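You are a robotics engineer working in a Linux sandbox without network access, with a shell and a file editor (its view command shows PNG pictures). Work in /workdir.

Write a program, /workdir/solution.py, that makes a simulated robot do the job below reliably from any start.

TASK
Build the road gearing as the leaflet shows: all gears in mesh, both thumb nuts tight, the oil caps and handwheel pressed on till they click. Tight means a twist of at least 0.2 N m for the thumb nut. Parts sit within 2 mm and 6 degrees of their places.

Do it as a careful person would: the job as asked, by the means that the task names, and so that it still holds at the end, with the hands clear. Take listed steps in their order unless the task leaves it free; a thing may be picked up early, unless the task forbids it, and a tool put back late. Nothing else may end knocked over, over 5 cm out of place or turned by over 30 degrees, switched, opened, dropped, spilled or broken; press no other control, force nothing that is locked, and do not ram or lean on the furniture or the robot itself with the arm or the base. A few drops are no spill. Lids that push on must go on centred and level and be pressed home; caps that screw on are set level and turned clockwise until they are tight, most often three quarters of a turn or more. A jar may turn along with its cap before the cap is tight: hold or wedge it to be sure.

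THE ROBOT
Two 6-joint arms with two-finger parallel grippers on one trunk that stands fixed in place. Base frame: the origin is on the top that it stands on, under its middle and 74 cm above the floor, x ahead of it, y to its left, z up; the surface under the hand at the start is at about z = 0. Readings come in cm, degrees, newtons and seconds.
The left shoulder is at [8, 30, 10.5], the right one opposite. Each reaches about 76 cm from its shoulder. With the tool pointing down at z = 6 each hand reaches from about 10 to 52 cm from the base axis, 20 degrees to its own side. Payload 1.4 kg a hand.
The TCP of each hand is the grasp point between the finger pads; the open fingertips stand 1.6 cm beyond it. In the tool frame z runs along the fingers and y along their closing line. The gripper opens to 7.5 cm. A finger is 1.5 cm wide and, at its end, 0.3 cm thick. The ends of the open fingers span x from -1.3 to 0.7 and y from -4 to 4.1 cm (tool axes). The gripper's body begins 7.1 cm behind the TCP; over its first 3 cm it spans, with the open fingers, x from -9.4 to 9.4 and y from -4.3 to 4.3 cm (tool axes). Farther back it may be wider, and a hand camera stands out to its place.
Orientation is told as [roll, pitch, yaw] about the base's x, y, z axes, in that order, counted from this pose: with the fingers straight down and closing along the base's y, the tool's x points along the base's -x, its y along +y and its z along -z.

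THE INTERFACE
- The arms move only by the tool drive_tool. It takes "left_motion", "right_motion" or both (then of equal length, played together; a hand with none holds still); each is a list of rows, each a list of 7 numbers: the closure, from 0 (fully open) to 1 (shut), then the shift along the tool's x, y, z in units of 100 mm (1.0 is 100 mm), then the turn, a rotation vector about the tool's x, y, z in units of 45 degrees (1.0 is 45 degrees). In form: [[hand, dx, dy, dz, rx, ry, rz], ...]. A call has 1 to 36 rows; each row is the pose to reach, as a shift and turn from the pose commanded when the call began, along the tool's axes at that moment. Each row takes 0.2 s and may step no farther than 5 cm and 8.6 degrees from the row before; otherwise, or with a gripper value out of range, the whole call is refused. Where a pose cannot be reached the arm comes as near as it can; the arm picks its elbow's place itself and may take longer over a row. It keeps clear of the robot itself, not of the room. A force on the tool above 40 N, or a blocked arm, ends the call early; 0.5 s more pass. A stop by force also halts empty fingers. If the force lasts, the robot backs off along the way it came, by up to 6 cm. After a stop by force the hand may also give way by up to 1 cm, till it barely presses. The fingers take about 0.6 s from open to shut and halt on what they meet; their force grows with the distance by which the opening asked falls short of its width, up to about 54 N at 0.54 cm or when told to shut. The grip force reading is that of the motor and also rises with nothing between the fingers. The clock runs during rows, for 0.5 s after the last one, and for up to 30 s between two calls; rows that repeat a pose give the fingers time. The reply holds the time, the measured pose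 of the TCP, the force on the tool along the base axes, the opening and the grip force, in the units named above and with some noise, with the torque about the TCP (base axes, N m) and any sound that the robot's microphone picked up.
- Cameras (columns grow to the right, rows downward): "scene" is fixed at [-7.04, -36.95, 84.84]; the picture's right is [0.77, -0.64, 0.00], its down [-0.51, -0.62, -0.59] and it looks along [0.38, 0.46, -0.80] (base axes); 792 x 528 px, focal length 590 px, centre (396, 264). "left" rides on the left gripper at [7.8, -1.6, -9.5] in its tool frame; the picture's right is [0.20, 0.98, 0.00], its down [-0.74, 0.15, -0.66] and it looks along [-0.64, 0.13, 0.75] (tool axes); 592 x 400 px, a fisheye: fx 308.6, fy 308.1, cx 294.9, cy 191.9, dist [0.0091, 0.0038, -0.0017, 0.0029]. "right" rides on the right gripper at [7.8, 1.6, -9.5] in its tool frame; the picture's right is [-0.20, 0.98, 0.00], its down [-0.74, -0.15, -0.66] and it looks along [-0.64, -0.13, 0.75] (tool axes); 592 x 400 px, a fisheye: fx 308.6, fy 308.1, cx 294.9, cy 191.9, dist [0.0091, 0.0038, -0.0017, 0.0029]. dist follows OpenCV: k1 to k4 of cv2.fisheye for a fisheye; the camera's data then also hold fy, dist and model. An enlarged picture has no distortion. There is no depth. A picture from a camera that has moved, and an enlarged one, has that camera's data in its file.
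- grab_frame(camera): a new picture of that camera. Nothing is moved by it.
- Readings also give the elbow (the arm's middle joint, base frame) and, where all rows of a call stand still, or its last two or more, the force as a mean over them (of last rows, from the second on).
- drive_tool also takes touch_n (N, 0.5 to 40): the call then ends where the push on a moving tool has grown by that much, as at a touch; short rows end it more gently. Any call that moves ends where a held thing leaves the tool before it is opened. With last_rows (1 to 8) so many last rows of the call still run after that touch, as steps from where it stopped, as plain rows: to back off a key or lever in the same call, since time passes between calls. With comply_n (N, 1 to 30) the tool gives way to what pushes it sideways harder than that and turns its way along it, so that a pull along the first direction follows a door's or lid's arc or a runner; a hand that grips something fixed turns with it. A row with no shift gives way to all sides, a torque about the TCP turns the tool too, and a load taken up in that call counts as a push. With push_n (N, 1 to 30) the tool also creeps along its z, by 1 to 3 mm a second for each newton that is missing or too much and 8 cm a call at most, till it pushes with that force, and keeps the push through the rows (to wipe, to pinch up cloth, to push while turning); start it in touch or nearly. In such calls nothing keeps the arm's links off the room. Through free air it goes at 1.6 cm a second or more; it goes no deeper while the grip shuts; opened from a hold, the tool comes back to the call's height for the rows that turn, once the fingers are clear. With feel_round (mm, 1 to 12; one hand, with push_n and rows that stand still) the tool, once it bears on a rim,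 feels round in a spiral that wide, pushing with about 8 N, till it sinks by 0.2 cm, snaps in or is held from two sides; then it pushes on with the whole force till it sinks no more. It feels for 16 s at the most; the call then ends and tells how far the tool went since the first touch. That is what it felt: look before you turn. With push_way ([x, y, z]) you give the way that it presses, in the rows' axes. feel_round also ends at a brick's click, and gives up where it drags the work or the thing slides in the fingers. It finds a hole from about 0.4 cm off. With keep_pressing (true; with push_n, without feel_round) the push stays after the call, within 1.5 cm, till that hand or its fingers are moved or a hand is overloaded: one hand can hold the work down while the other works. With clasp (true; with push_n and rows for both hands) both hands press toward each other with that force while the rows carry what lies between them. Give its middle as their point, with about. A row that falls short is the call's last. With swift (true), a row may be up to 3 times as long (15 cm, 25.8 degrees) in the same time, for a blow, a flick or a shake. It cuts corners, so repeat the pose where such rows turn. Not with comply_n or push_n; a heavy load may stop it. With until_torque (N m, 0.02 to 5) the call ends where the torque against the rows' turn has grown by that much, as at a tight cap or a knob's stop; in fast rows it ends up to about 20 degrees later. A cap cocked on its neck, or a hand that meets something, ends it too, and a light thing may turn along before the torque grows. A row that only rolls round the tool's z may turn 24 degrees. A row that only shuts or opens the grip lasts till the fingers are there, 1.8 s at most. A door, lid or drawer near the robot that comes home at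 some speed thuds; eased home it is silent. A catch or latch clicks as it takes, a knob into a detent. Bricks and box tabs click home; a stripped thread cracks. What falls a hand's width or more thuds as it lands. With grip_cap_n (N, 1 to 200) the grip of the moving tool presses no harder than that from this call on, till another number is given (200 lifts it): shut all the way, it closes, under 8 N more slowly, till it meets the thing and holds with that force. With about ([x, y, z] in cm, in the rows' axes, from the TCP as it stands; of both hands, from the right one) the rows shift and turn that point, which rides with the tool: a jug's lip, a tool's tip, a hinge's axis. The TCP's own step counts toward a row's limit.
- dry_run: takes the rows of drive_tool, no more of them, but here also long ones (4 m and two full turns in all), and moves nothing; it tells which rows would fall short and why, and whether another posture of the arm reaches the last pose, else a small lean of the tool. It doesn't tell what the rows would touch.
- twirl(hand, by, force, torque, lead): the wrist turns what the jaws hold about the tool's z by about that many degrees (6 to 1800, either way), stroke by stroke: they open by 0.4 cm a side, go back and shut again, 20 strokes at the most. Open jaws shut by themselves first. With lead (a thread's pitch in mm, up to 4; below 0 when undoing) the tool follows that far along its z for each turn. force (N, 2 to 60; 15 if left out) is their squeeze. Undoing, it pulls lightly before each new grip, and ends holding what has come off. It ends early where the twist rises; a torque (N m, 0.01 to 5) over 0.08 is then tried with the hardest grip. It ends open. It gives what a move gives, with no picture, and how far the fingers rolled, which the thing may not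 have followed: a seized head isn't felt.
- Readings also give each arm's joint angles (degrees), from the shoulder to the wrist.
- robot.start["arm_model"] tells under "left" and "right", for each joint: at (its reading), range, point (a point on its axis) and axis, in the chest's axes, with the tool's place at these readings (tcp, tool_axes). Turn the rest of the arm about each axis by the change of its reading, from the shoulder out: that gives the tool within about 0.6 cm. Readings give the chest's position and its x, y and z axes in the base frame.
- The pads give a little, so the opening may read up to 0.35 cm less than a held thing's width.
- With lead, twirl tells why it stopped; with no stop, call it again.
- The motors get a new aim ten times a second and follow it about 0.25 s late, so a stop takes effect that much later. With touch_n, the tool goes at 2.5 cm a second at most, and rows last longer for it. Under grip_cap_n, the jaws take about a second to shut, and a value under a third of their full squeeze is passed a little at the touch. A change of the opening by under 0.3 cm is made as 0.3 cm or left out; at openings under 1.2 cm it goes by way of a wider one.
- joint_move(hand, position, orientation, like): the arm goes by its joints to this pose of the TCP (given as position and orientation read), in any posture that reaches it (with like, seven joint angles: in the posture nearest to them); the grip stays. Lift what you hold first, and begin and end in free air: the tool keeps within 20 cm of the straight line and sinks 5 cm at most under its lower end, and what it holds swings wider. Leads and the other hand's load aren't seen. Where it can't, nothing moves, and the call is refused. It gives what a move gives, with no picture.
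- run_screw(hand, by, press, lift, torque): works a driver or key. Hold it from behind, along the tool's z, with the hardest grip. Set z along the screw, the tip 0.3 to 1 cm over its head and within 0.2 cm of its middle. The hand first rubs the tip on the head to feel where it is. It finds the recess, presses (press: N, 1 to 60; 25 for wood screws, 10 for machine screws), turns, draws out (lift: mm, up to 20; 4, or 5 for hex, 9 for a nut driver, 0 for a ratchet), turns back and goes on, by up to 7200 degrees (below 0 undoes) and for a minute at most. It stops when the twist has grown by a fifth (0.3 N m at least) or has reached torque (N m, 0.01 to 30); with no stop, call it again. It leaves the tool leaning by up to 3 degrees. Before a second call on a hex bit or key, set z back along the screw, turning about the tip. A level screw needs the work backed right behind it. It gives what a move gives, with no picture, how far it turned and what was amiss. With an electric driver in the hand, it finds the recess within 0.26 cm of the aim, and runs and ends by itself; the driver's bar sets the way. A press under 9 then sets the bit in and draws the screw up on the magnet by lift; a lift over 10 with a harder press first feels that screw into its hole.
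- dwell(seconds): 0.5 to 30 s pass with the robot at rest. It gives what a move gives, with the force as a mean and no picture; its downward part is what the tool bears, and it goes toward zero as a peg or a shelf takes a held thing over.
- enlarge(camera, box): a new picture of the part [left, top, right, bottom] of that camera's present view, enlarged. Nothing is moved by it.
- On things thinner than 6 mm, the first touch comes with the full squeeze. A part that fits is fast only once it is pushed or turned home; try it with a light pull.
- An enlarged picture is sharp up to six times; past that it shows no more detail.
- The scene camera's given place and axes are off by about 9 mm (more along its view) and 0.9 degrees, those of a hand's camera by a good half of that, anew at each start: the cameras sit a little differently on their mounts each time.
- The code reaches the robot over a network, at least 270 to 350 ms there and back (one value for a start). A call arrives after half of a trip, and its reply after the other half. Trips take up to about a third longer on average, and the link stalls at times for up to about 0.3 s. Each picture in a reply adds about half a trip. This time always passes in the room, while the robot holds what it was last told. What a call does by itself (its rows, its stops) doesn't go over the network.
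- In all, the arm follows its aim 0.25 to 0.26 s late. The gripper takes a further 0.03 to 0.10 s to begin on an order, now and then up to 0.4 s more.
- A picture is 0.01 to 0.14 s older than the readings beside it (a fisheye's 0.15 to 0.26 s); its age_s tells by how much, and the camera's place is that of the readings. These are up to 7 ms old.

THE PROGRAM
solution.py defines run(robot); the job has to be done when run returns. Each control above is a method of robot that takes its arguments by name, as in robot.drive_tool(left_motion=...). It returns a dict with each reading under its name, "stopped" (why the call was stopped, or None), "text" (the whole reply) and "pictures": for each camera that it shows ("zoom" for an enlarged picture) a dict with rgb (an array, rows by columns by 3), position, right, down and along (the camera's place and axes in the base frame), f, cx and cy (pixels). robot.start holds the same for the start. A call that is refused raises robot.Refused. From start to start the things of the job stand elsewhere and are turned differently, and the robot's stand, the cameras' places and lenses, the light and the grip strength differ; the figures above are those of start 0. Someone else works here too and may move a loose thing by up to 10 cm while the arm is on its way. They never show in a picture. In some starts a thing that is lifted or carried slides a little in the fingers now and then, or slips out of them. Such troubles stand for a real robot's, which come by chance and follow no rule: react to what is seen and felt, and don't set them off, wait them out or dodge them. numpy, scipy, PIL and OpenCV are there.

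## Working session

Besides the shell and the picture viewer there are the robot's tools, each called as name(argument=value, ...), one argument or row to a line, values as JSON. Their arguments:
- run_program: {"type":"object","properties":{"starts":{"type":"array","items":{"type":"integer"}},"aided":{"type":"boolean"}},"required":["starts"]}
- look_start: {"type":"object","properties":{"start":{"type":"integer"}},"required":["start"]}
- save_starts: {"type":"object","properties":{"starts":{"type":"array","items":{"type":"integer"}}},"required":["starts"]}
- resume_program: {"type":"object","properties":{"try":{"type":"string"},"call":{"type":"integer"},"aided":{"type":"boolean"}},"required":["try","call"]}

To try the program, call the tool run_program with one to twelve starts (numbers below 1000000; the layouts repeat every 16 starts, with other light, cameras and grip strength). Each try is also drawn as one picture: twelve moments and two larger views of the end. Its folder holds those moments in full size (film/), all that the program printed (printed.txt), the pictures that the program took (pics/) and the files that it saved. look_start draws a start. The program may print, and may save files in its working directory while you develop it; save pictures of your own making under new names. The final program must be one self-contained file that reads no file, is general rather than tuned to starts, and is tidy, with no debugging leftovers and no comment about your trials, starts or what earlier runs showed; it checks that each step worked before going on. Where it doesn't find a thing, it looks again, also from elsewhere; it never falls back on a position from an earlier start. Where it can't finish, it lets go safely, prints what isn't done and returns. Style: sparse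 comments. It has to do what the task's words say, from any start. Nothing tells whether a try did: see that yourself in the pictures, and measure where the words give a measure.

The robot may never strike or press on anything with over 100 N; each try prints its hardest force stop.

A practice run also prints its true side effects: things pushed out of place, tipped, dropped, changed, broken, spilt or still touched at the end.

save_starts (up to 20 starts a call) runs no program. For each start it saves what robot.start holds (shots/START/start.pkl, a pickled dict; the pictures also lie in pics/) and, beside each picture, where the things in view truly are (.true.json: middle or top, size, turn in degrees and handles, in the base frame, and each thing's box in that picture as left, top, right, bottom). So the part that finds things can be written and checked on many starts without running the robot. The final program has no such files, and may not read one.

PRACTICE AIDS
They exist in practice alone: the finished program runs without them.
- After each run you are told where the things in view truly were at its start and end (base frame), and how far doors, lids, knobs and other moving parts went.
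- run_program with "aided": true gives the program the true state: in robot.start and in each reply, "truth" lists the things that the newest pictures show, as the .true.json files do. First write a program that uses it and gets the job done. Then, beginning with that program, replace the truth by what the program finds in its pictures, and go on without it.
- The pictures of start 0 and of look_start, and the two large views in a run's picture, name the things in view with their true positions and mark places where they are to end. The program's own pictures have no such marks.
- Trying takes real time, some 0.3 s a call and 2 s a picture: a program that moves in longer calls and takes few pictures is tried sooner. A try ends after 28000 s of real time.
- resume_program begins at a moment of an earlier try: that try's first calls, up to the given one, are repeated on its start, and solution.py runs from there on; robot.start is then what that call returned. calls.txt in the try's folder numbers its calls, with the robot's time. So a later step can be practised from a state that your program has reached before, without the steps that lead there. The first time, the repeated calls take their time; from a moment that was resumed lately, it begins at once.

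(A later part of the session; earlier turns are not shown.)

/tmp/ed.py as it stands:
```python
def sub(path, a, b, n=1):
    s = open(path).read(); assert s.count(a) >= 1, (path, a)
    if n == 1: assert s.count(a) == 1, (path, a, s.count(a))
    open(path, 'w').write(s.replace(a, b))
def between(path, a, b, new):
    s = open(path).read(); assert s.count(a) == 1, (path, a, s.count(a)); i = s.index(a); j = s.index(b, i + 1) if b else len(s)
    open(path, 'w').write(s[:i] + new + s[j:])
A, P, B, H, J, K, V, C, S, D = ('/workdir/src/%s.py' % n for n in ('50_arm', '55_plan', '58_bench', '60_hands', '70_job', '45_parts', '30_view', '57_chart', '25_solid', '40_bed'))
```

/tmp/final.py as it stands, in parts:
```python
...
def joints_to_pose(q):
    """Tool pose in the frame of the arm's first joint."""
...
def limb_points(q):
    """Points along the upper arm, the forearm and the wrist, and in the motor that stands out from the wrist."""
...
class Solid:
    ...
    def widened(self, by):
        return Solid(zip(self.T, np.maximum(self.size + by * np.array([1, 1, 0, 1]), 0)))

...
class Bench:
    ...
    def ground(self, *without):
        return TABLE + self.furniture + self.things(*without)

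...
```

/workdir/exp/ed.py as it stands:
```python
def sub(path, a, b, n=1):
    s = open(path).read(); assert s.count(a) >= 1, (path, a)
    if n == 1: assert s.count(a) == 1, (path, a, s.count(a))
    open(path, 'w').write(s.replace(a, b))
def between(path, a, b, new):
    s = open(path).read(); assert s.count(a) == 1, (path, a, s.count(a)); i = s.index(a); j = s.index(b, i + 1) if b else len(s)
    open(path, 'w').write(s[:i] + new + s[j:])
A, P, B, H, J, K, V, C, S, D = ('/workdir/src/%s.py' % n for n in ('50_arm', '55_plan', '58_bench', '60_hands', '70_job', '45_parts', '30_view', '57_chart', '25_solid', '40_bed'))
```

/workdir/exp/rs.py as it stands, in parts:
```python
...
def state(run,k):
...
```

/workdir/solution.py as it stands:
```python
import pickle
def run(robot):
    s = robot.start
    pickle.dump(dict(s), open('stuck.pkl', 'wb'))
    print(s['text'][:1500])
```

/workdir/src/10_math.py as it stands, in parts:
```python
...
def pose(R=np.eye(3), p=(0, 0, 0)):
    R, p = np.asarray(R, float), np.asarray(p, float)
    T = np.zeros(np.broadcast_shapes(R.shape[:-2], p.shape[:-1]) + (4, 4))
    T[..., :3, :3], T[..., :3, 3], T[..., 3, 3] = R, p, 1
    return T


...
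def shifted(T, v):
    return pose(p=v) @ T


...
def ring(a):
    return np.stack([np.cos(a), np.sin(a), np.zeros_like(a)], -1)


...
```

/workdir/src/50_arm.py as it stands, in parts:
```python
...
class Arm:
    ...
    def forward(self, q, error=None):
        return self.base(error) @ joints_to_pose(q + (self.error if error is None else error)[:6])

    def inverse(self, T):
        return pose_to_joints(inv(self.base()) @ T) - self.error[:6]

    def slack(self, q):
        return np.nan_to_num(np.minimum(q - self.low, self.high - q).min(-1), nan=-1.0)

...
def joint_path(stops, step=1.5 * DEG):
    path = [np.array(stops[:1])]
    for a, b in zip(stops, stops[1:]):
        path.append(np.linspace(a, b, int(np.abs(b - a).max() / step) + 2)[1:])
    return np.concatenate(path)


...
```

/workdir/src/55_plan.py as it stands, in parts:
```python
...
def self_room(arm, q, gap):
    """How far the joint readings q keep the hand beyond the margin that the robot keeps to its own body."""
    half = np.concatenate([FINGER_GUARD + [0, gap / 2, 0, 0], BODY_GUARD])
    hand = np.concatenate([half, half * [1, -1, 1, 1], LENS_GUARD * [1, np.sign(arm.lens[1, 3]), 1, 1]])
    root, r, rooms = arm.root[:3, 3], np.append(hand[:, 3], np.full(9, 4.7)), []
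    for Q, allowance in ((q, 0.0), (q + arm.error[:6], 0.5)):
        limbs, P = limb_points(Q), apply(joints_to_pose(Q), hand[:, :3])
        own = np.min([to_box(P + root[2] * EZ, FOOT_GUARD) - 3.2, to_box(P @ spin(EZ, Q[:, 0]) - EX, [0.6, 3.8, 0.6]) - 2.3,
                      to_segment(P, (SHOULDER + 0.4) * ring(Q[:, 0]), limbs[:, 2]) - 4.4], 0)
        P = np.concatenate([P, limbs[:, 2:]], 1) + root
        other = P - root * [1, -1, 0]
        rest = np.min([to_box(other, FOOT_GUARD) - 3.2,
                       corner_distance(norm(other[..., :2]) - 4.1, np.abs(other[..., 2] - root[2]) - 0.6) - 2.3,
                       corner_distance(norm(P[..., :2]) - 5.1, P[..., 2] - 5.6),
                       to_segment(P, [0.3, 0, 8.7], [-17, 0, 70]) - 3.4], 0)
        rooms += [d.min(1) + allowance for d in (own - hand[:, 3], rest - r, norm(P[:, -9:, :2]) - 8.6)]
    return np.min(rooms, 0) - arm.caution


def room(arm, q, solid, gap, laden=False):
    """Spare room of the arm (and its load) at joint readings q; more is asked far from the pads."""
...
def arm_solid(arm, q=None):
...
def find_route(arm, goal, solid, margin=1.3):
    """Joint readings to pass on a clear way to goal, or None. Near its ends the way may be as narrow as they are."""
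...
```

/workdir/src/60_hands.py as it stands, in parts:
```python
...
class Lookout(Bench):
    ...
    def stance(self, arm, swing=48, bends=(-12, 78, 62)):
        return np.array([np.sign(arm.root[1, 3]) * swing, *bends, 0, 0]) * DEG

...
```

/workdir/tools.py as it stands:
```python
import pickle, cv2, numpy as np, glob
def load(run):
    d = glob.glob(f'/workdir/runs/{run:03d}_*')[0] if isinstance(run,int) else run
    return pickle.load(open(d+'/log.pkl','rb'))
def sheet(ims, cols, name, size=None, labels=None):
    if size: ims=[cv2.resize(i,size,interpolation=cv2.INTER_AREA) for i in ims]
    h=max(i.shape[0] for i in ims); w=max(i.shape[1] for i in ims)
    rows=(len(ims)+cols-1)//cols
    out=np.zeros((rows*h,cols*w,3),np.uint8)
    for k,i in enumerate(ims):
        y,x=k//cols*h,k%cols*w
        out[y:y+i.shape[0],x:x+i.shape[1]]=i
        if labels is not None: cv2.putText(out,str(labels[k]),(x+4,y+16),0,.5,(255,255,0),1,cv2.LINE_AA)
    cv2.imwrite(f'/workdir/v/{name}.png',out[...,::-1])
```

resume_program(
  try="052_start308",
  call=328,
)

```text
start 308: the program ran to its end; ended at 742 s after 0 calls; force stops 0; side effects: none; picture: runs/053_start308/film.png
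truly, at the start (base frame, cm): stub axle middle [34.5, -21.8, 3.7], turned -90.0 degrees; stub axle middle [34.5, -26.0, 3.7], turned -90.0 degrees; stub axle middle [34.5, -30.2, 3.7], turned -90.0 degrees; pinion shaft middle [48.5, -37.0, 4.1], turned 177.0 degrees; short spacer middle [42.1, 11.5, 0.5], turned 158.0 degrees; tall spacer middle [23.6, -18.5, 1.0], turned -4.0 degrees; double gear middle [11.8, 16.5, 1.6], turned 51.0 degrees; double gear middle [33.7, 22.7, 1.6], turned 109.0 degrees; final drive gear middle [44.4, 19.5, 1.1], turned -100.0 degrees; bearing bridge middle [36.5, -0.6, 1.9], turned -90.0 degrees; pillar middle [28.5, -22.5, 4.6], turned -90.0 degrees; pillar middle [28.5, -29.5, 4.6], turned -90.0 degrees; thumb nut middle [15.1, -22.1, 0.7], turned -16.0 degrees; oil cap middle [34.0, -17.1, 0.9], turned 3.0 degrees; oil cap middle [13.3, -29.6, 0.9], turned -10.0 degrees; oil cap middle [46.0, -18.6, 0.8], turned 99.0 degrees
truly, at the end (base frame, cm): stub axle middle [34.5, -21.8, 3.7], turned -90.0 degrees; stub axle middle [34.5, -26.0, 3.7], turned -90.0 degrees; stub axle middle [34.5, -30.2, 3.7], turned -90.0 degrees; pinion shaft middle [25.5, 7.7, 6.2], turned -137.0 degrees; short spacer middle [42.1, 11.5, 0.5], turned 158.0 degrees; tall spacer middle [23.6, -18.5, 1.0], turned -4.0 degrees; double gear middle [33.7, 22.7, 1.6], turned 109.0 degrees; final drive gear middle [44.4, 19.5, 1.1], turned -100.0 degrees; bearing bridge middle [35.6, 0.1, 1.9], turned -91.0 degrees; pillar middle [28.5, -22.5, 4.6], turned -90.0 degrees; pillar middle [28.5, -29.5, 4.6], turned -90.0 degrees; thumb nut middle [15.1, -22.1, 0.7], turned -16.0 degrees; oil cap middle [34.0, -17.1, 0.9], turned 3.0 degrees; oil cap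 middle [13.3, -29.6, 0.9], turned -10.0 degrees; oil cap middle [46.0, -18.6, 0.8], turned 99.0 degrees; handwheel middle [40.2, -25.8, 2.9], turned -78.0 degrees
t: 741.5
left_position: [25.48, 41.23, 37.78]
left_orientation: [30.5, -57.2, -2.8]
left_contact_force: [0.1, -1.3, 0.3]
left_moment: [0.01, 0.05, -0.02]
left_finger_gap: 7.5
left_finger_force: 0.0
left_joint angles: [-19.0, -32.1, 0.0, 83.7, 66.9, 101.7, -11.9]
left_elbow: [-5.38, 26.12, 32.9]
right_position: [27.89, -54.64, 33.19]
right_orientation: [-0.5, -52.0, -47.4]
right_contact_force: [0.1, -0.6, 0.3]
right_moment: [0.03, -0.01, 0.04]
right_finger_gap: 7.48
right_finger_force: 0.0
right_joint angles: [-48.5, -11.9, 0.0, 78.7, 61.2, 89.7, -0.7]
right_elbow: [3.7, -27.39, 36.29]
left joints allow a turn about the tool's z of: [110.0, -140.0]
chest position: [-0.0, -0.02, 10.5]
chest axes: [[1.0, 0.0, 0.0], [0.0, 1.0, 0.0], [0.0, 0.0, 1.0]]
```

```bash
cd /workdir && cp bak/final_s.py solution.py; cat dev.py | head -20; ls runs/044_start260 | head -30 | tr '\n' ' '; grep -n "def set_fence" -A16 src/58_bench.py; grep -n "def solid" -A8 src/58_bench.py; grep -n "def mind_each_other" -A10 src/*.py; cat runs/052_start308/pics/371_zoom.json | cut -c1-600
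```

```text
import glob as _g, pickle, time
for _f in sorted(_g.glob('/workdir/src/[0-9]*.py')): exec(compile(open(_f).read(),_f,'exec'))
from tools import *
np.set_printoptions(precision=2, suppress=True, linewidth=170)
def read_pose(r,h):
    a=np.radians(r[h+'_orientation']); return pose(spin(EZ,a[2])@spin(EY,a[1])@spin(EX,a[0])@DOWN,r[h+'_position'])
def overlay(v, items, z=1):
    im=np.ascontiguousarray(np.clip(v.img,0,255).astype(np.uint8))
    if z!=1: im=cv2.resize(im,None,fx=z,fy=z,interpolation=cv2.INTER_CUBIC)
    for k,X in enumerate(items):
        col=[(0,255,255),(255,0,255),(0,255,0),(255,255,0)][k%4]
        for u in v.project(X):
            if abs(u).max()<5000: cv2.circle(im,tuple(int(x) for x in ((u+.5)*z-.5)*8),7,col,-1,cv2.LINE_AA,3)
    return im
def view_of(d):
    v=View.__new__(View); v.img=(d['rgb'] if d['rgb'].ndim==3 else cv2.imdecode(d['rgb'],1)).astype(np.float32); v.h,v.w=v.img.shape[:2]; v.f,v.c,v.k,v.T,v.read,v.q=d['f'],d['c'],d['k'],d['T'],d['read'],d['q']
    v.hidden=np.zeros((v.h,v.w),np.uint8); v.tensors={}; v.d=d; v.arm=None
    return v

KINDS_BY_NAME = {k.name: k for k in (AXLE, PINION, SHORT, TALL, DOUBLE, FINAL, PILLAR, NUT, CAP, WHEEL, BRIDGE)}
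calls.txt film film.png log.pkl log.txt pics printed.txt solution.py start.pkl state_0.pkl state_1.pkl state_10.pkl state_11.pkl state_12.pkl state_13.pkl state_14.pkl state_15.pkl state_16.pkl state_17.pkl state_2.pkl state_3.pkl state_4.pkl state_5.pkl state_6.pkl state_7.pkl state_8.pkl state_9.pkl state_end.pkl 97:    def solid(self, *without):
98-        return self.ground(*without) + self.fence + self.berth
99-
100-    def robot_solid(self):
101-        return sum((arm_solid(a) + stand_solid(a) for a in self.arms), Solid([]))
102-
103-    def blocker(self, view, part=None):
104-        """The function that tells which world points would hide a part from a view."""
105-        solid, arm = self.ground(part), view.arm
src/60_hands.py:83:    def mind_each_other(self):
src/60_hands.py-84-        for arm, other in (self.arms, self.arms[::-1]):
src/60_hands.py-85-            arm.beside = arm_solid(other, self.stance(other)).widened(1.5)
src/60_hands.py-86-
src/60_hands.py-87-    def set_fence(self, height=0.0):
src/60_hands.py-88-        """Keeps the arms over the area that the job's own things take up, and above that height."""
src/60_hands.py-89-        station = self.arms[0].station
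src/60_hands.py-90-        P = apply(inv(station), [np.zeros(3), *(p.centre for p in self.parts)])
src/60_hands.py-91-        far, left, right = max(P[:, 0].max() + 10, 66), max(P[:, 1].max() + 10, 55), min(P[:, 1].min() - 10, -55)
src/60_hands.py-92-        walls = [slab([far + 20, 0, 40], [20, 150, 40]), slab([40, left + 20, 11], [60, 20, 11]),
src/60_hands.py-93-                 slab([40, right - 20, 11], [60, 20, 11])]
{"position": [20.39, 7.36, 23.48], "right": [0.5977, -0.7806, 0.1831], "down": [-0.7118, -0.6216, -0.3268], "along": [0.369, 0.0651, -0.9272], "f": 833.4, "cx": 380.0, "cy": 225.1, "age_s": 0.21}
```

```bash
cd /workdir && sed -n 87,100p src/60_hands.py; cat > exp/j1.py <<'EOF'
from rs import *
import dev
dev.log=lambda *a: None
job=state('044_start260',1); arm=job.arms[0]
S=pickle.load(open('/workdir/runs/053_start308/stuck.pkl','rb'))
for a in job.arms: a.reply=S; a.fix=np.eye(4)
arm.caution=1.2
print('q',arm.q/DEG,'stance',job.stance(arm)/DEG,'low',arm.low/DEG,'high',arm.high/DEG,'slack',arm.slack(arm.q)/DEG)
other=job.arms[1]; parts=dict(ground=job.ground(),fence=job.fence,berth=job.berth,other=arm_solid(other).widened(1.2))
solid=job.solid()+parts['other']
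for lift in (0,2,4,6,8,9.5):
    q=arm.inverse(shifted(arm.T,lift*EZ))
    print(lift,q/DEG,'slack %.1f'%(arm.slack(q)/DEG),{k:round(float(room(arm,q[None],s,7.5)[0]),2) for k,s in parts.items()},'own',self_room(arm,q[None],7.5))
    r=dict(S); T=arm.root@joints_to_pose(q); r['left_position']=T[:3,3]; r['left_orientation']=Rotation.from_matrix(T[:3,:3]@DOWN).as_euler('xyz',degrees=True); arm.reply=r
    st=find_route(arm,job.stance(arm),solid); print('   route',None if st is None else (np.array(st)/DEG).round().tolist()); arm.reply=S
EOF
timeout 200 ./py exp/j1.py
```

```text
    def set_fence(self, height=0.0):
        """Keeps the arms over the area that the job's own things take up, and above that height."""
        station = self.arms[0].station
        P = apply(inv(station), [np.zeros(3), *(p.centre for p in self.parts)])
        far, left, right = max(P[:, 0].max() + 10, 66), max(P[:, 1].max() + 10, 55), min(P[:, 1].min() - 10, -55)
        walls = [slab([far + 20, 0, 40], [20, 150, 40]), slab([40, left + 20, 11], [60, 20, 11]),
                 slab([40, right - 20, 11], [60, 20, 11])]
        self.fence = Solid(walls + ([slab([40, 0, 0], [40, 60, height])] if height else [])).at(station)

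    def calibrate(self, arm):
        """Looks at the bed from several postures to learn where the hand truly is."""
        arm.error[12:14] = 0.8 * self.other(arm).error[12:14]
        s = scatter(4000)
        poses = tool_pose(s[:, :3] * [10.5, 22, 3.2] + [-2.5, 0, 16.7], s[:, 3] * np.pi, s[:, 4] * 35 * DEG)
q [ 19.16 -32.05  83.65  66.85  11.53 -11.93] stance [ 48. -12.  78.  62.   0.   0.] low [-173.    -88.     21.76  -88.    -88.   -118.  ] high [148. 118. 175.  88.  88. 118.] slack 21.15204538382858
0 [ 19.16 -32.05  83.65  66.85  11.53 -11.93] slack 21.2 {'ground': 3.5, 'fence': 3.5, 'berth': 3.5, 'other': 3.5} own [11.75]
   route [[48.0, -12.0, 78.0, 62.0, 0.0, 0.0]]
2 [ 19.16 -28.11  75.35  71.21  11.53 -11.93] slack 16.8 {'ground': 3.5, 'fence': 3.5, 'berth': 3.5, 'other': 3.5} own [11.5]
   route [[48.0, -12.0, 78.0, 62.0, 0.0, 0.0]]
4 [ 19.16 -23.58  65.87  76.16  11.53 -11.93] slack 11.8 {'ground': 3.5, 'fence': 3.5, 'berth': 3.5, 'other': 3.5} own [10.68]
   route [[48.0, -12.0, 78.0, 62.0, 0.0, 0.0]]
6 [ 19.16 -18.04  54.34  82.15  11.53 -11.93] slack 5.9 {'ground': 3.5, 'fence': 3.5, 'berth': 3.5, 'other': 3.5} own [9.03]
   route [[48.0, -12.0, 78.0, 62.0, 0.0, 0.0]]
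8 [ 19.16 -10.07  37.88  90.64  11.53 -11.93] slack -2.6 {'ground': 3.5, 'fence': 3.5, 'berth': 3.5, 'other': 3.5} own [6.43]
   route [[48.0, -12.0, 78.0, 62.0, 0.0, 0.0]]
9.5 [ 19.16    nan    nan    nan  11.53 -11.93] slack -57.3 {'ground': 3.5, 'fence': 3.5, 'berth': 3.5, 'other': 3.5} own [nan]
numpy/linalg/_linalg.py:2431: RuntimeWarning: invalid value encountered in det
  r = _umath_linalg.det(a, signature=signature)
Traceback (most recent call last):
  File "/workdir/exp/j1.py", line 14, in <module>
    r=dict(S); T=arm.root@joints_to_pose(q); r['left_position']=T[:3,3]; r['left_orientation']=Rotation.from_matrix(T[:3,:3]@DOWN).as_euler('xyz',degrees=True); arm.reply=r
                                                                                               ~~~~~~~~~~~~~~~~~~~~^^^^^^^^^^^^^^^
  File "scipy/spatial/transform/_rotation.pyx", line 1159, in scipy.spatial.transform._rotation.Rotation.from_matrix
numpy.linalg.LinAlgError: SVD did not converge
```

View /workdir/runs/053_start308/film.png

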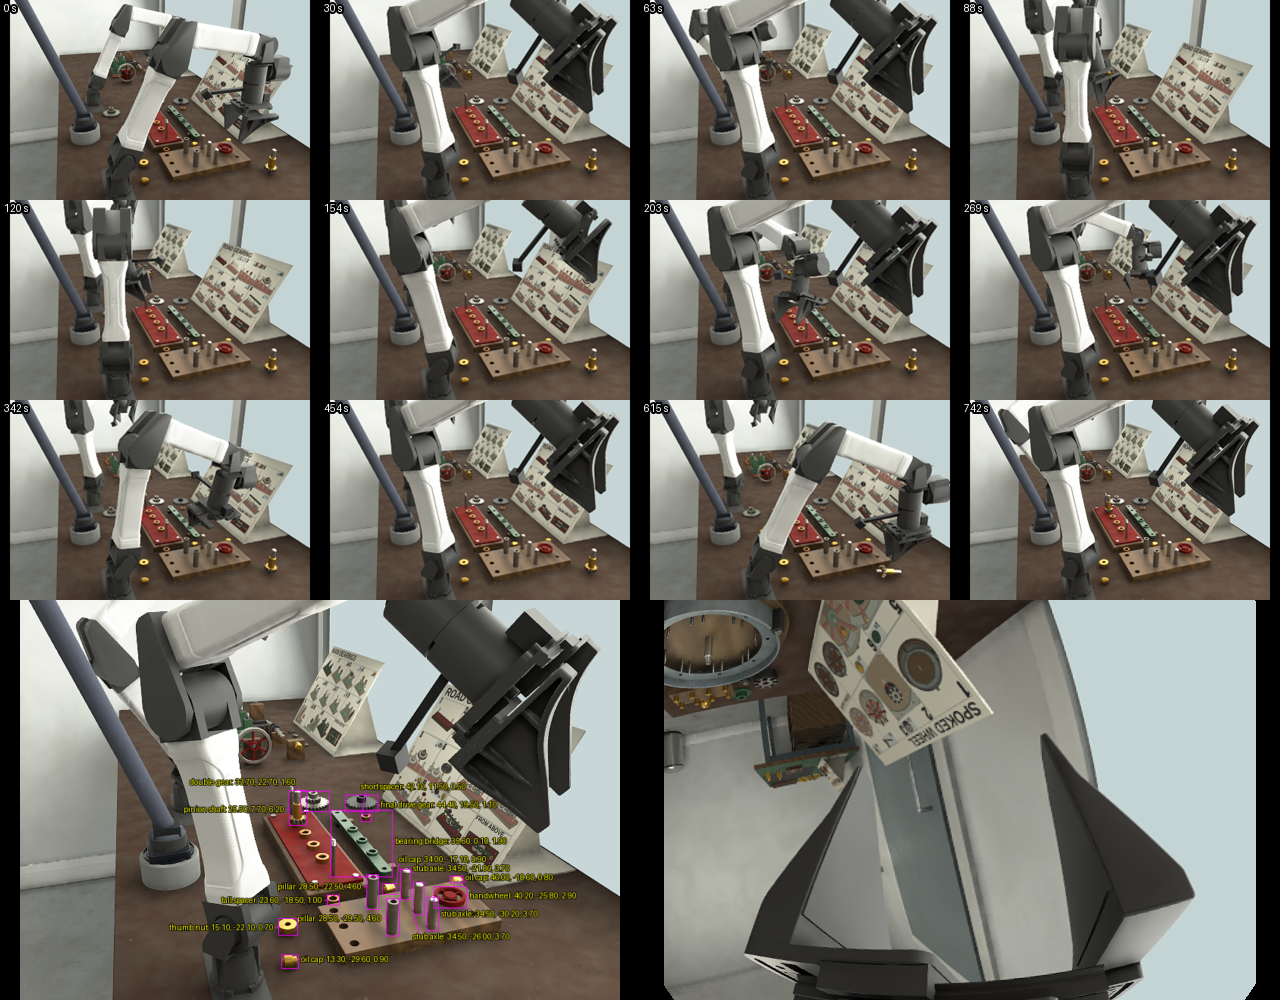

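```bash
cd /workdir && cat > exp/j2.py <<'EOF'
from rs import *
import dev,json
dev.log=lambda *a: None
job=state('044_start260',1); arm=job.arms[0]
S=pickle.load(open('/workdir/runs/053_start308/stuck.pkl','rb'))
for a in job.arms: a.reply=S; a.fix=np.eye(4)
mid=arm.q
c=json.load(open('/workdir/runs/052_start308/pics/370_left.json')); R=Rotation.from_matrix(np.array([c['right'],c['down'],c['along']]).T).as_matrix()
T=pose(R,c['position'])@inv(arm.lens); r=dict(S); r['left_position']=T[:3,3]; r['left_orientation']=Rotation.from_matrix(T[:3,:3]@DOWN).as_euler('xyz',degrees=True); arm.reply=r
rad=lambda Q:(limb_points(Q)[...,9,:]*ring(Q[...,0])).sum(-1)
print('from',arm.q/DEG,'seen mid-way',mid/DEG)
for shoulder in (-12,-22,-34,-48):
    via=job.stance(arm,48,(shoulder,78,62)); P=np.linspace(arm.q,via,400); k=np.abs(P-mid).max(1).argmin()
    print('via',via/DEG,'nearest to mid %.1f deg'%(np.abs(P[k]-mid).max()/DEG),'wrist radius at via %.1f'%rad(via))
solid=job.solid()+arm_solid(job.arms[1]).widened(1.2)
st=find_route(arm,job.stance(arm),solid); print('route',(np.array(st)/DEG).round().tolist(),'least radius %.1f'%rad(joint_path([arm.q,*st])).min())
EOF
timeout 200 ./py exp/j2.py
```

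```text
from [-81.05  24.61 108.06  82.11  53.98 -48.94] seen mid-way [ 19.16 -32.05  83.65  66.85  11.53 -11.93]
via [ 48. -12.  78.  62.   0.   0.] nearest to mid 22.1 deg wrist radius at via 22.3
via [ 48. -22.  78.  62.   0.   0.] nearest to mid 15.1 deg wrist radius at via 15.6
via [ 48. -34.  78.  62.   0.   0.] nearest to mid 7.7 deg wrist radius at via 7.1
via [ 48. -48.  78.  62.   0.   0.] nearest to mid 1.1 deg wrist radius at via -3.2
route [[5.0, -30.0, 84.0, 79.0, 23.0, 3.0], [48.0, -12.0, 78.0, 62.0, 0.0, 0.0]] least radius 10.7
```

```bash
cd /workdir && cat > exp/j3.py <<'EOF'
from rs import *
job=state('044_start260',1); arm=job.arms[0]; rng=np.random.default_rng(0)
Q=rng.uniform(arm.low,arm.high,(150000,6)); Q[:,0]=rng.uniform(-1.8,1.5,len(Q))
T=arm.forward(Q); r=(limb_points(Q)[:,9]*ring(Q[:,0])).sum(-1)
for name,m in (('table level',(T[:,2,3]>0)&(T[:,2,3]<13)&(T[:,2,2]<-.2)),('viewing',(T[:,2,3]>13)&(T[:,2,3]<28)&(T[:,2,2]<-.2))):
    m=m&(r>0); own=self_room(arm,Q[m],3.0); print(name,m.sum(),'free',(own>0).sum(),'free, radius<3.8:',((own>0)&(r[m]<3.8)).sum(),'<6.8:',((own>0)&(r[m]<6.8)).sum())
EOF
timeout 200 ./py exp/j3.py
./py - <<'EOF'
from ed import *
sub(P,"""        P = np.concatenate([P, limbs[:, 2:]], 1) + root
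""","""        # With its wrist over the first joint's axis the arm would lose its posture.
        rooms.append((limbs[:, 9] * ring(Q[:, 0])).sum(1) - 3.0)
        P = np.concatenate([P, limbs[:, 2:]], 1) + root
""")
EOF
timeout 200 ./py exp/j3.py; timeout 100 ./py exp/j2.py | tail -1
```

```text
table level 11617 free 7511 free, radius<3.8: 6 <6.8: 68
viewing 7406 free 6492 free, radius<3.8: 250 <6.8: 493
table level 11617 free 7504 free, radius<3.8: 0 <6.8: 61
viewing 7406 free 6227 free, radius<3.8: 0 <6.8: 228
route [[5.0, -30.0, 84.0, 79.0, 23.0, 3.0], [48.0, -12.0, 78.0, 62.0, 0.0, 0.0]] least radius 10.7
```

```bash
cd /workdir && ./py - <<'EOF'
from ed import *
sub(P,"np.random.default_rng(0)\n    lifted","np.random.default_rng(len(arm.shunned))\n    lifted")
EOF
./mk exp/full.py && timeout 500 ./py exp/t1.py 0 4 6 8 9 10 11 15 | grep -E "END|TROUBLE" | cut -c1-150; ./final; mkdir -p bak/src_t; cp src/*.py bak/src_t/; cp solution.py bak/final_t.py; diff bak/final_s.py solution.py
```

```text
END ALL DONE t 1381.2 calls 602
END ALL DONE t 1484.8 calls 640
END ALL DONE t 1570.1 calls 665
END ALL DONE t 1497.8 calls 634
END ALL DONE t 1458.6 calls 620
END ALL DONE t 1426.6 calls 618
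END ALL DONE t 1526.0 calls 660
END ALL DONE t 1459.1 calls 625
once: ['run', '__add__']
undefined: set() lines 3059 widest 132
1117a1118,1119
>         # With its wrist over the first joint's axis the arm would lose its posture.
>         rooms.append((limbs[:, 9] * ring(Q[:, 0])).sum(1) - 3.0)
1198c1200
<     T, rng = arm.forward(ends), np.random.default_rng(0)
---
>     T, rng = arm.forward(ends), np.random.default_rng(len(arm.shunned))
```

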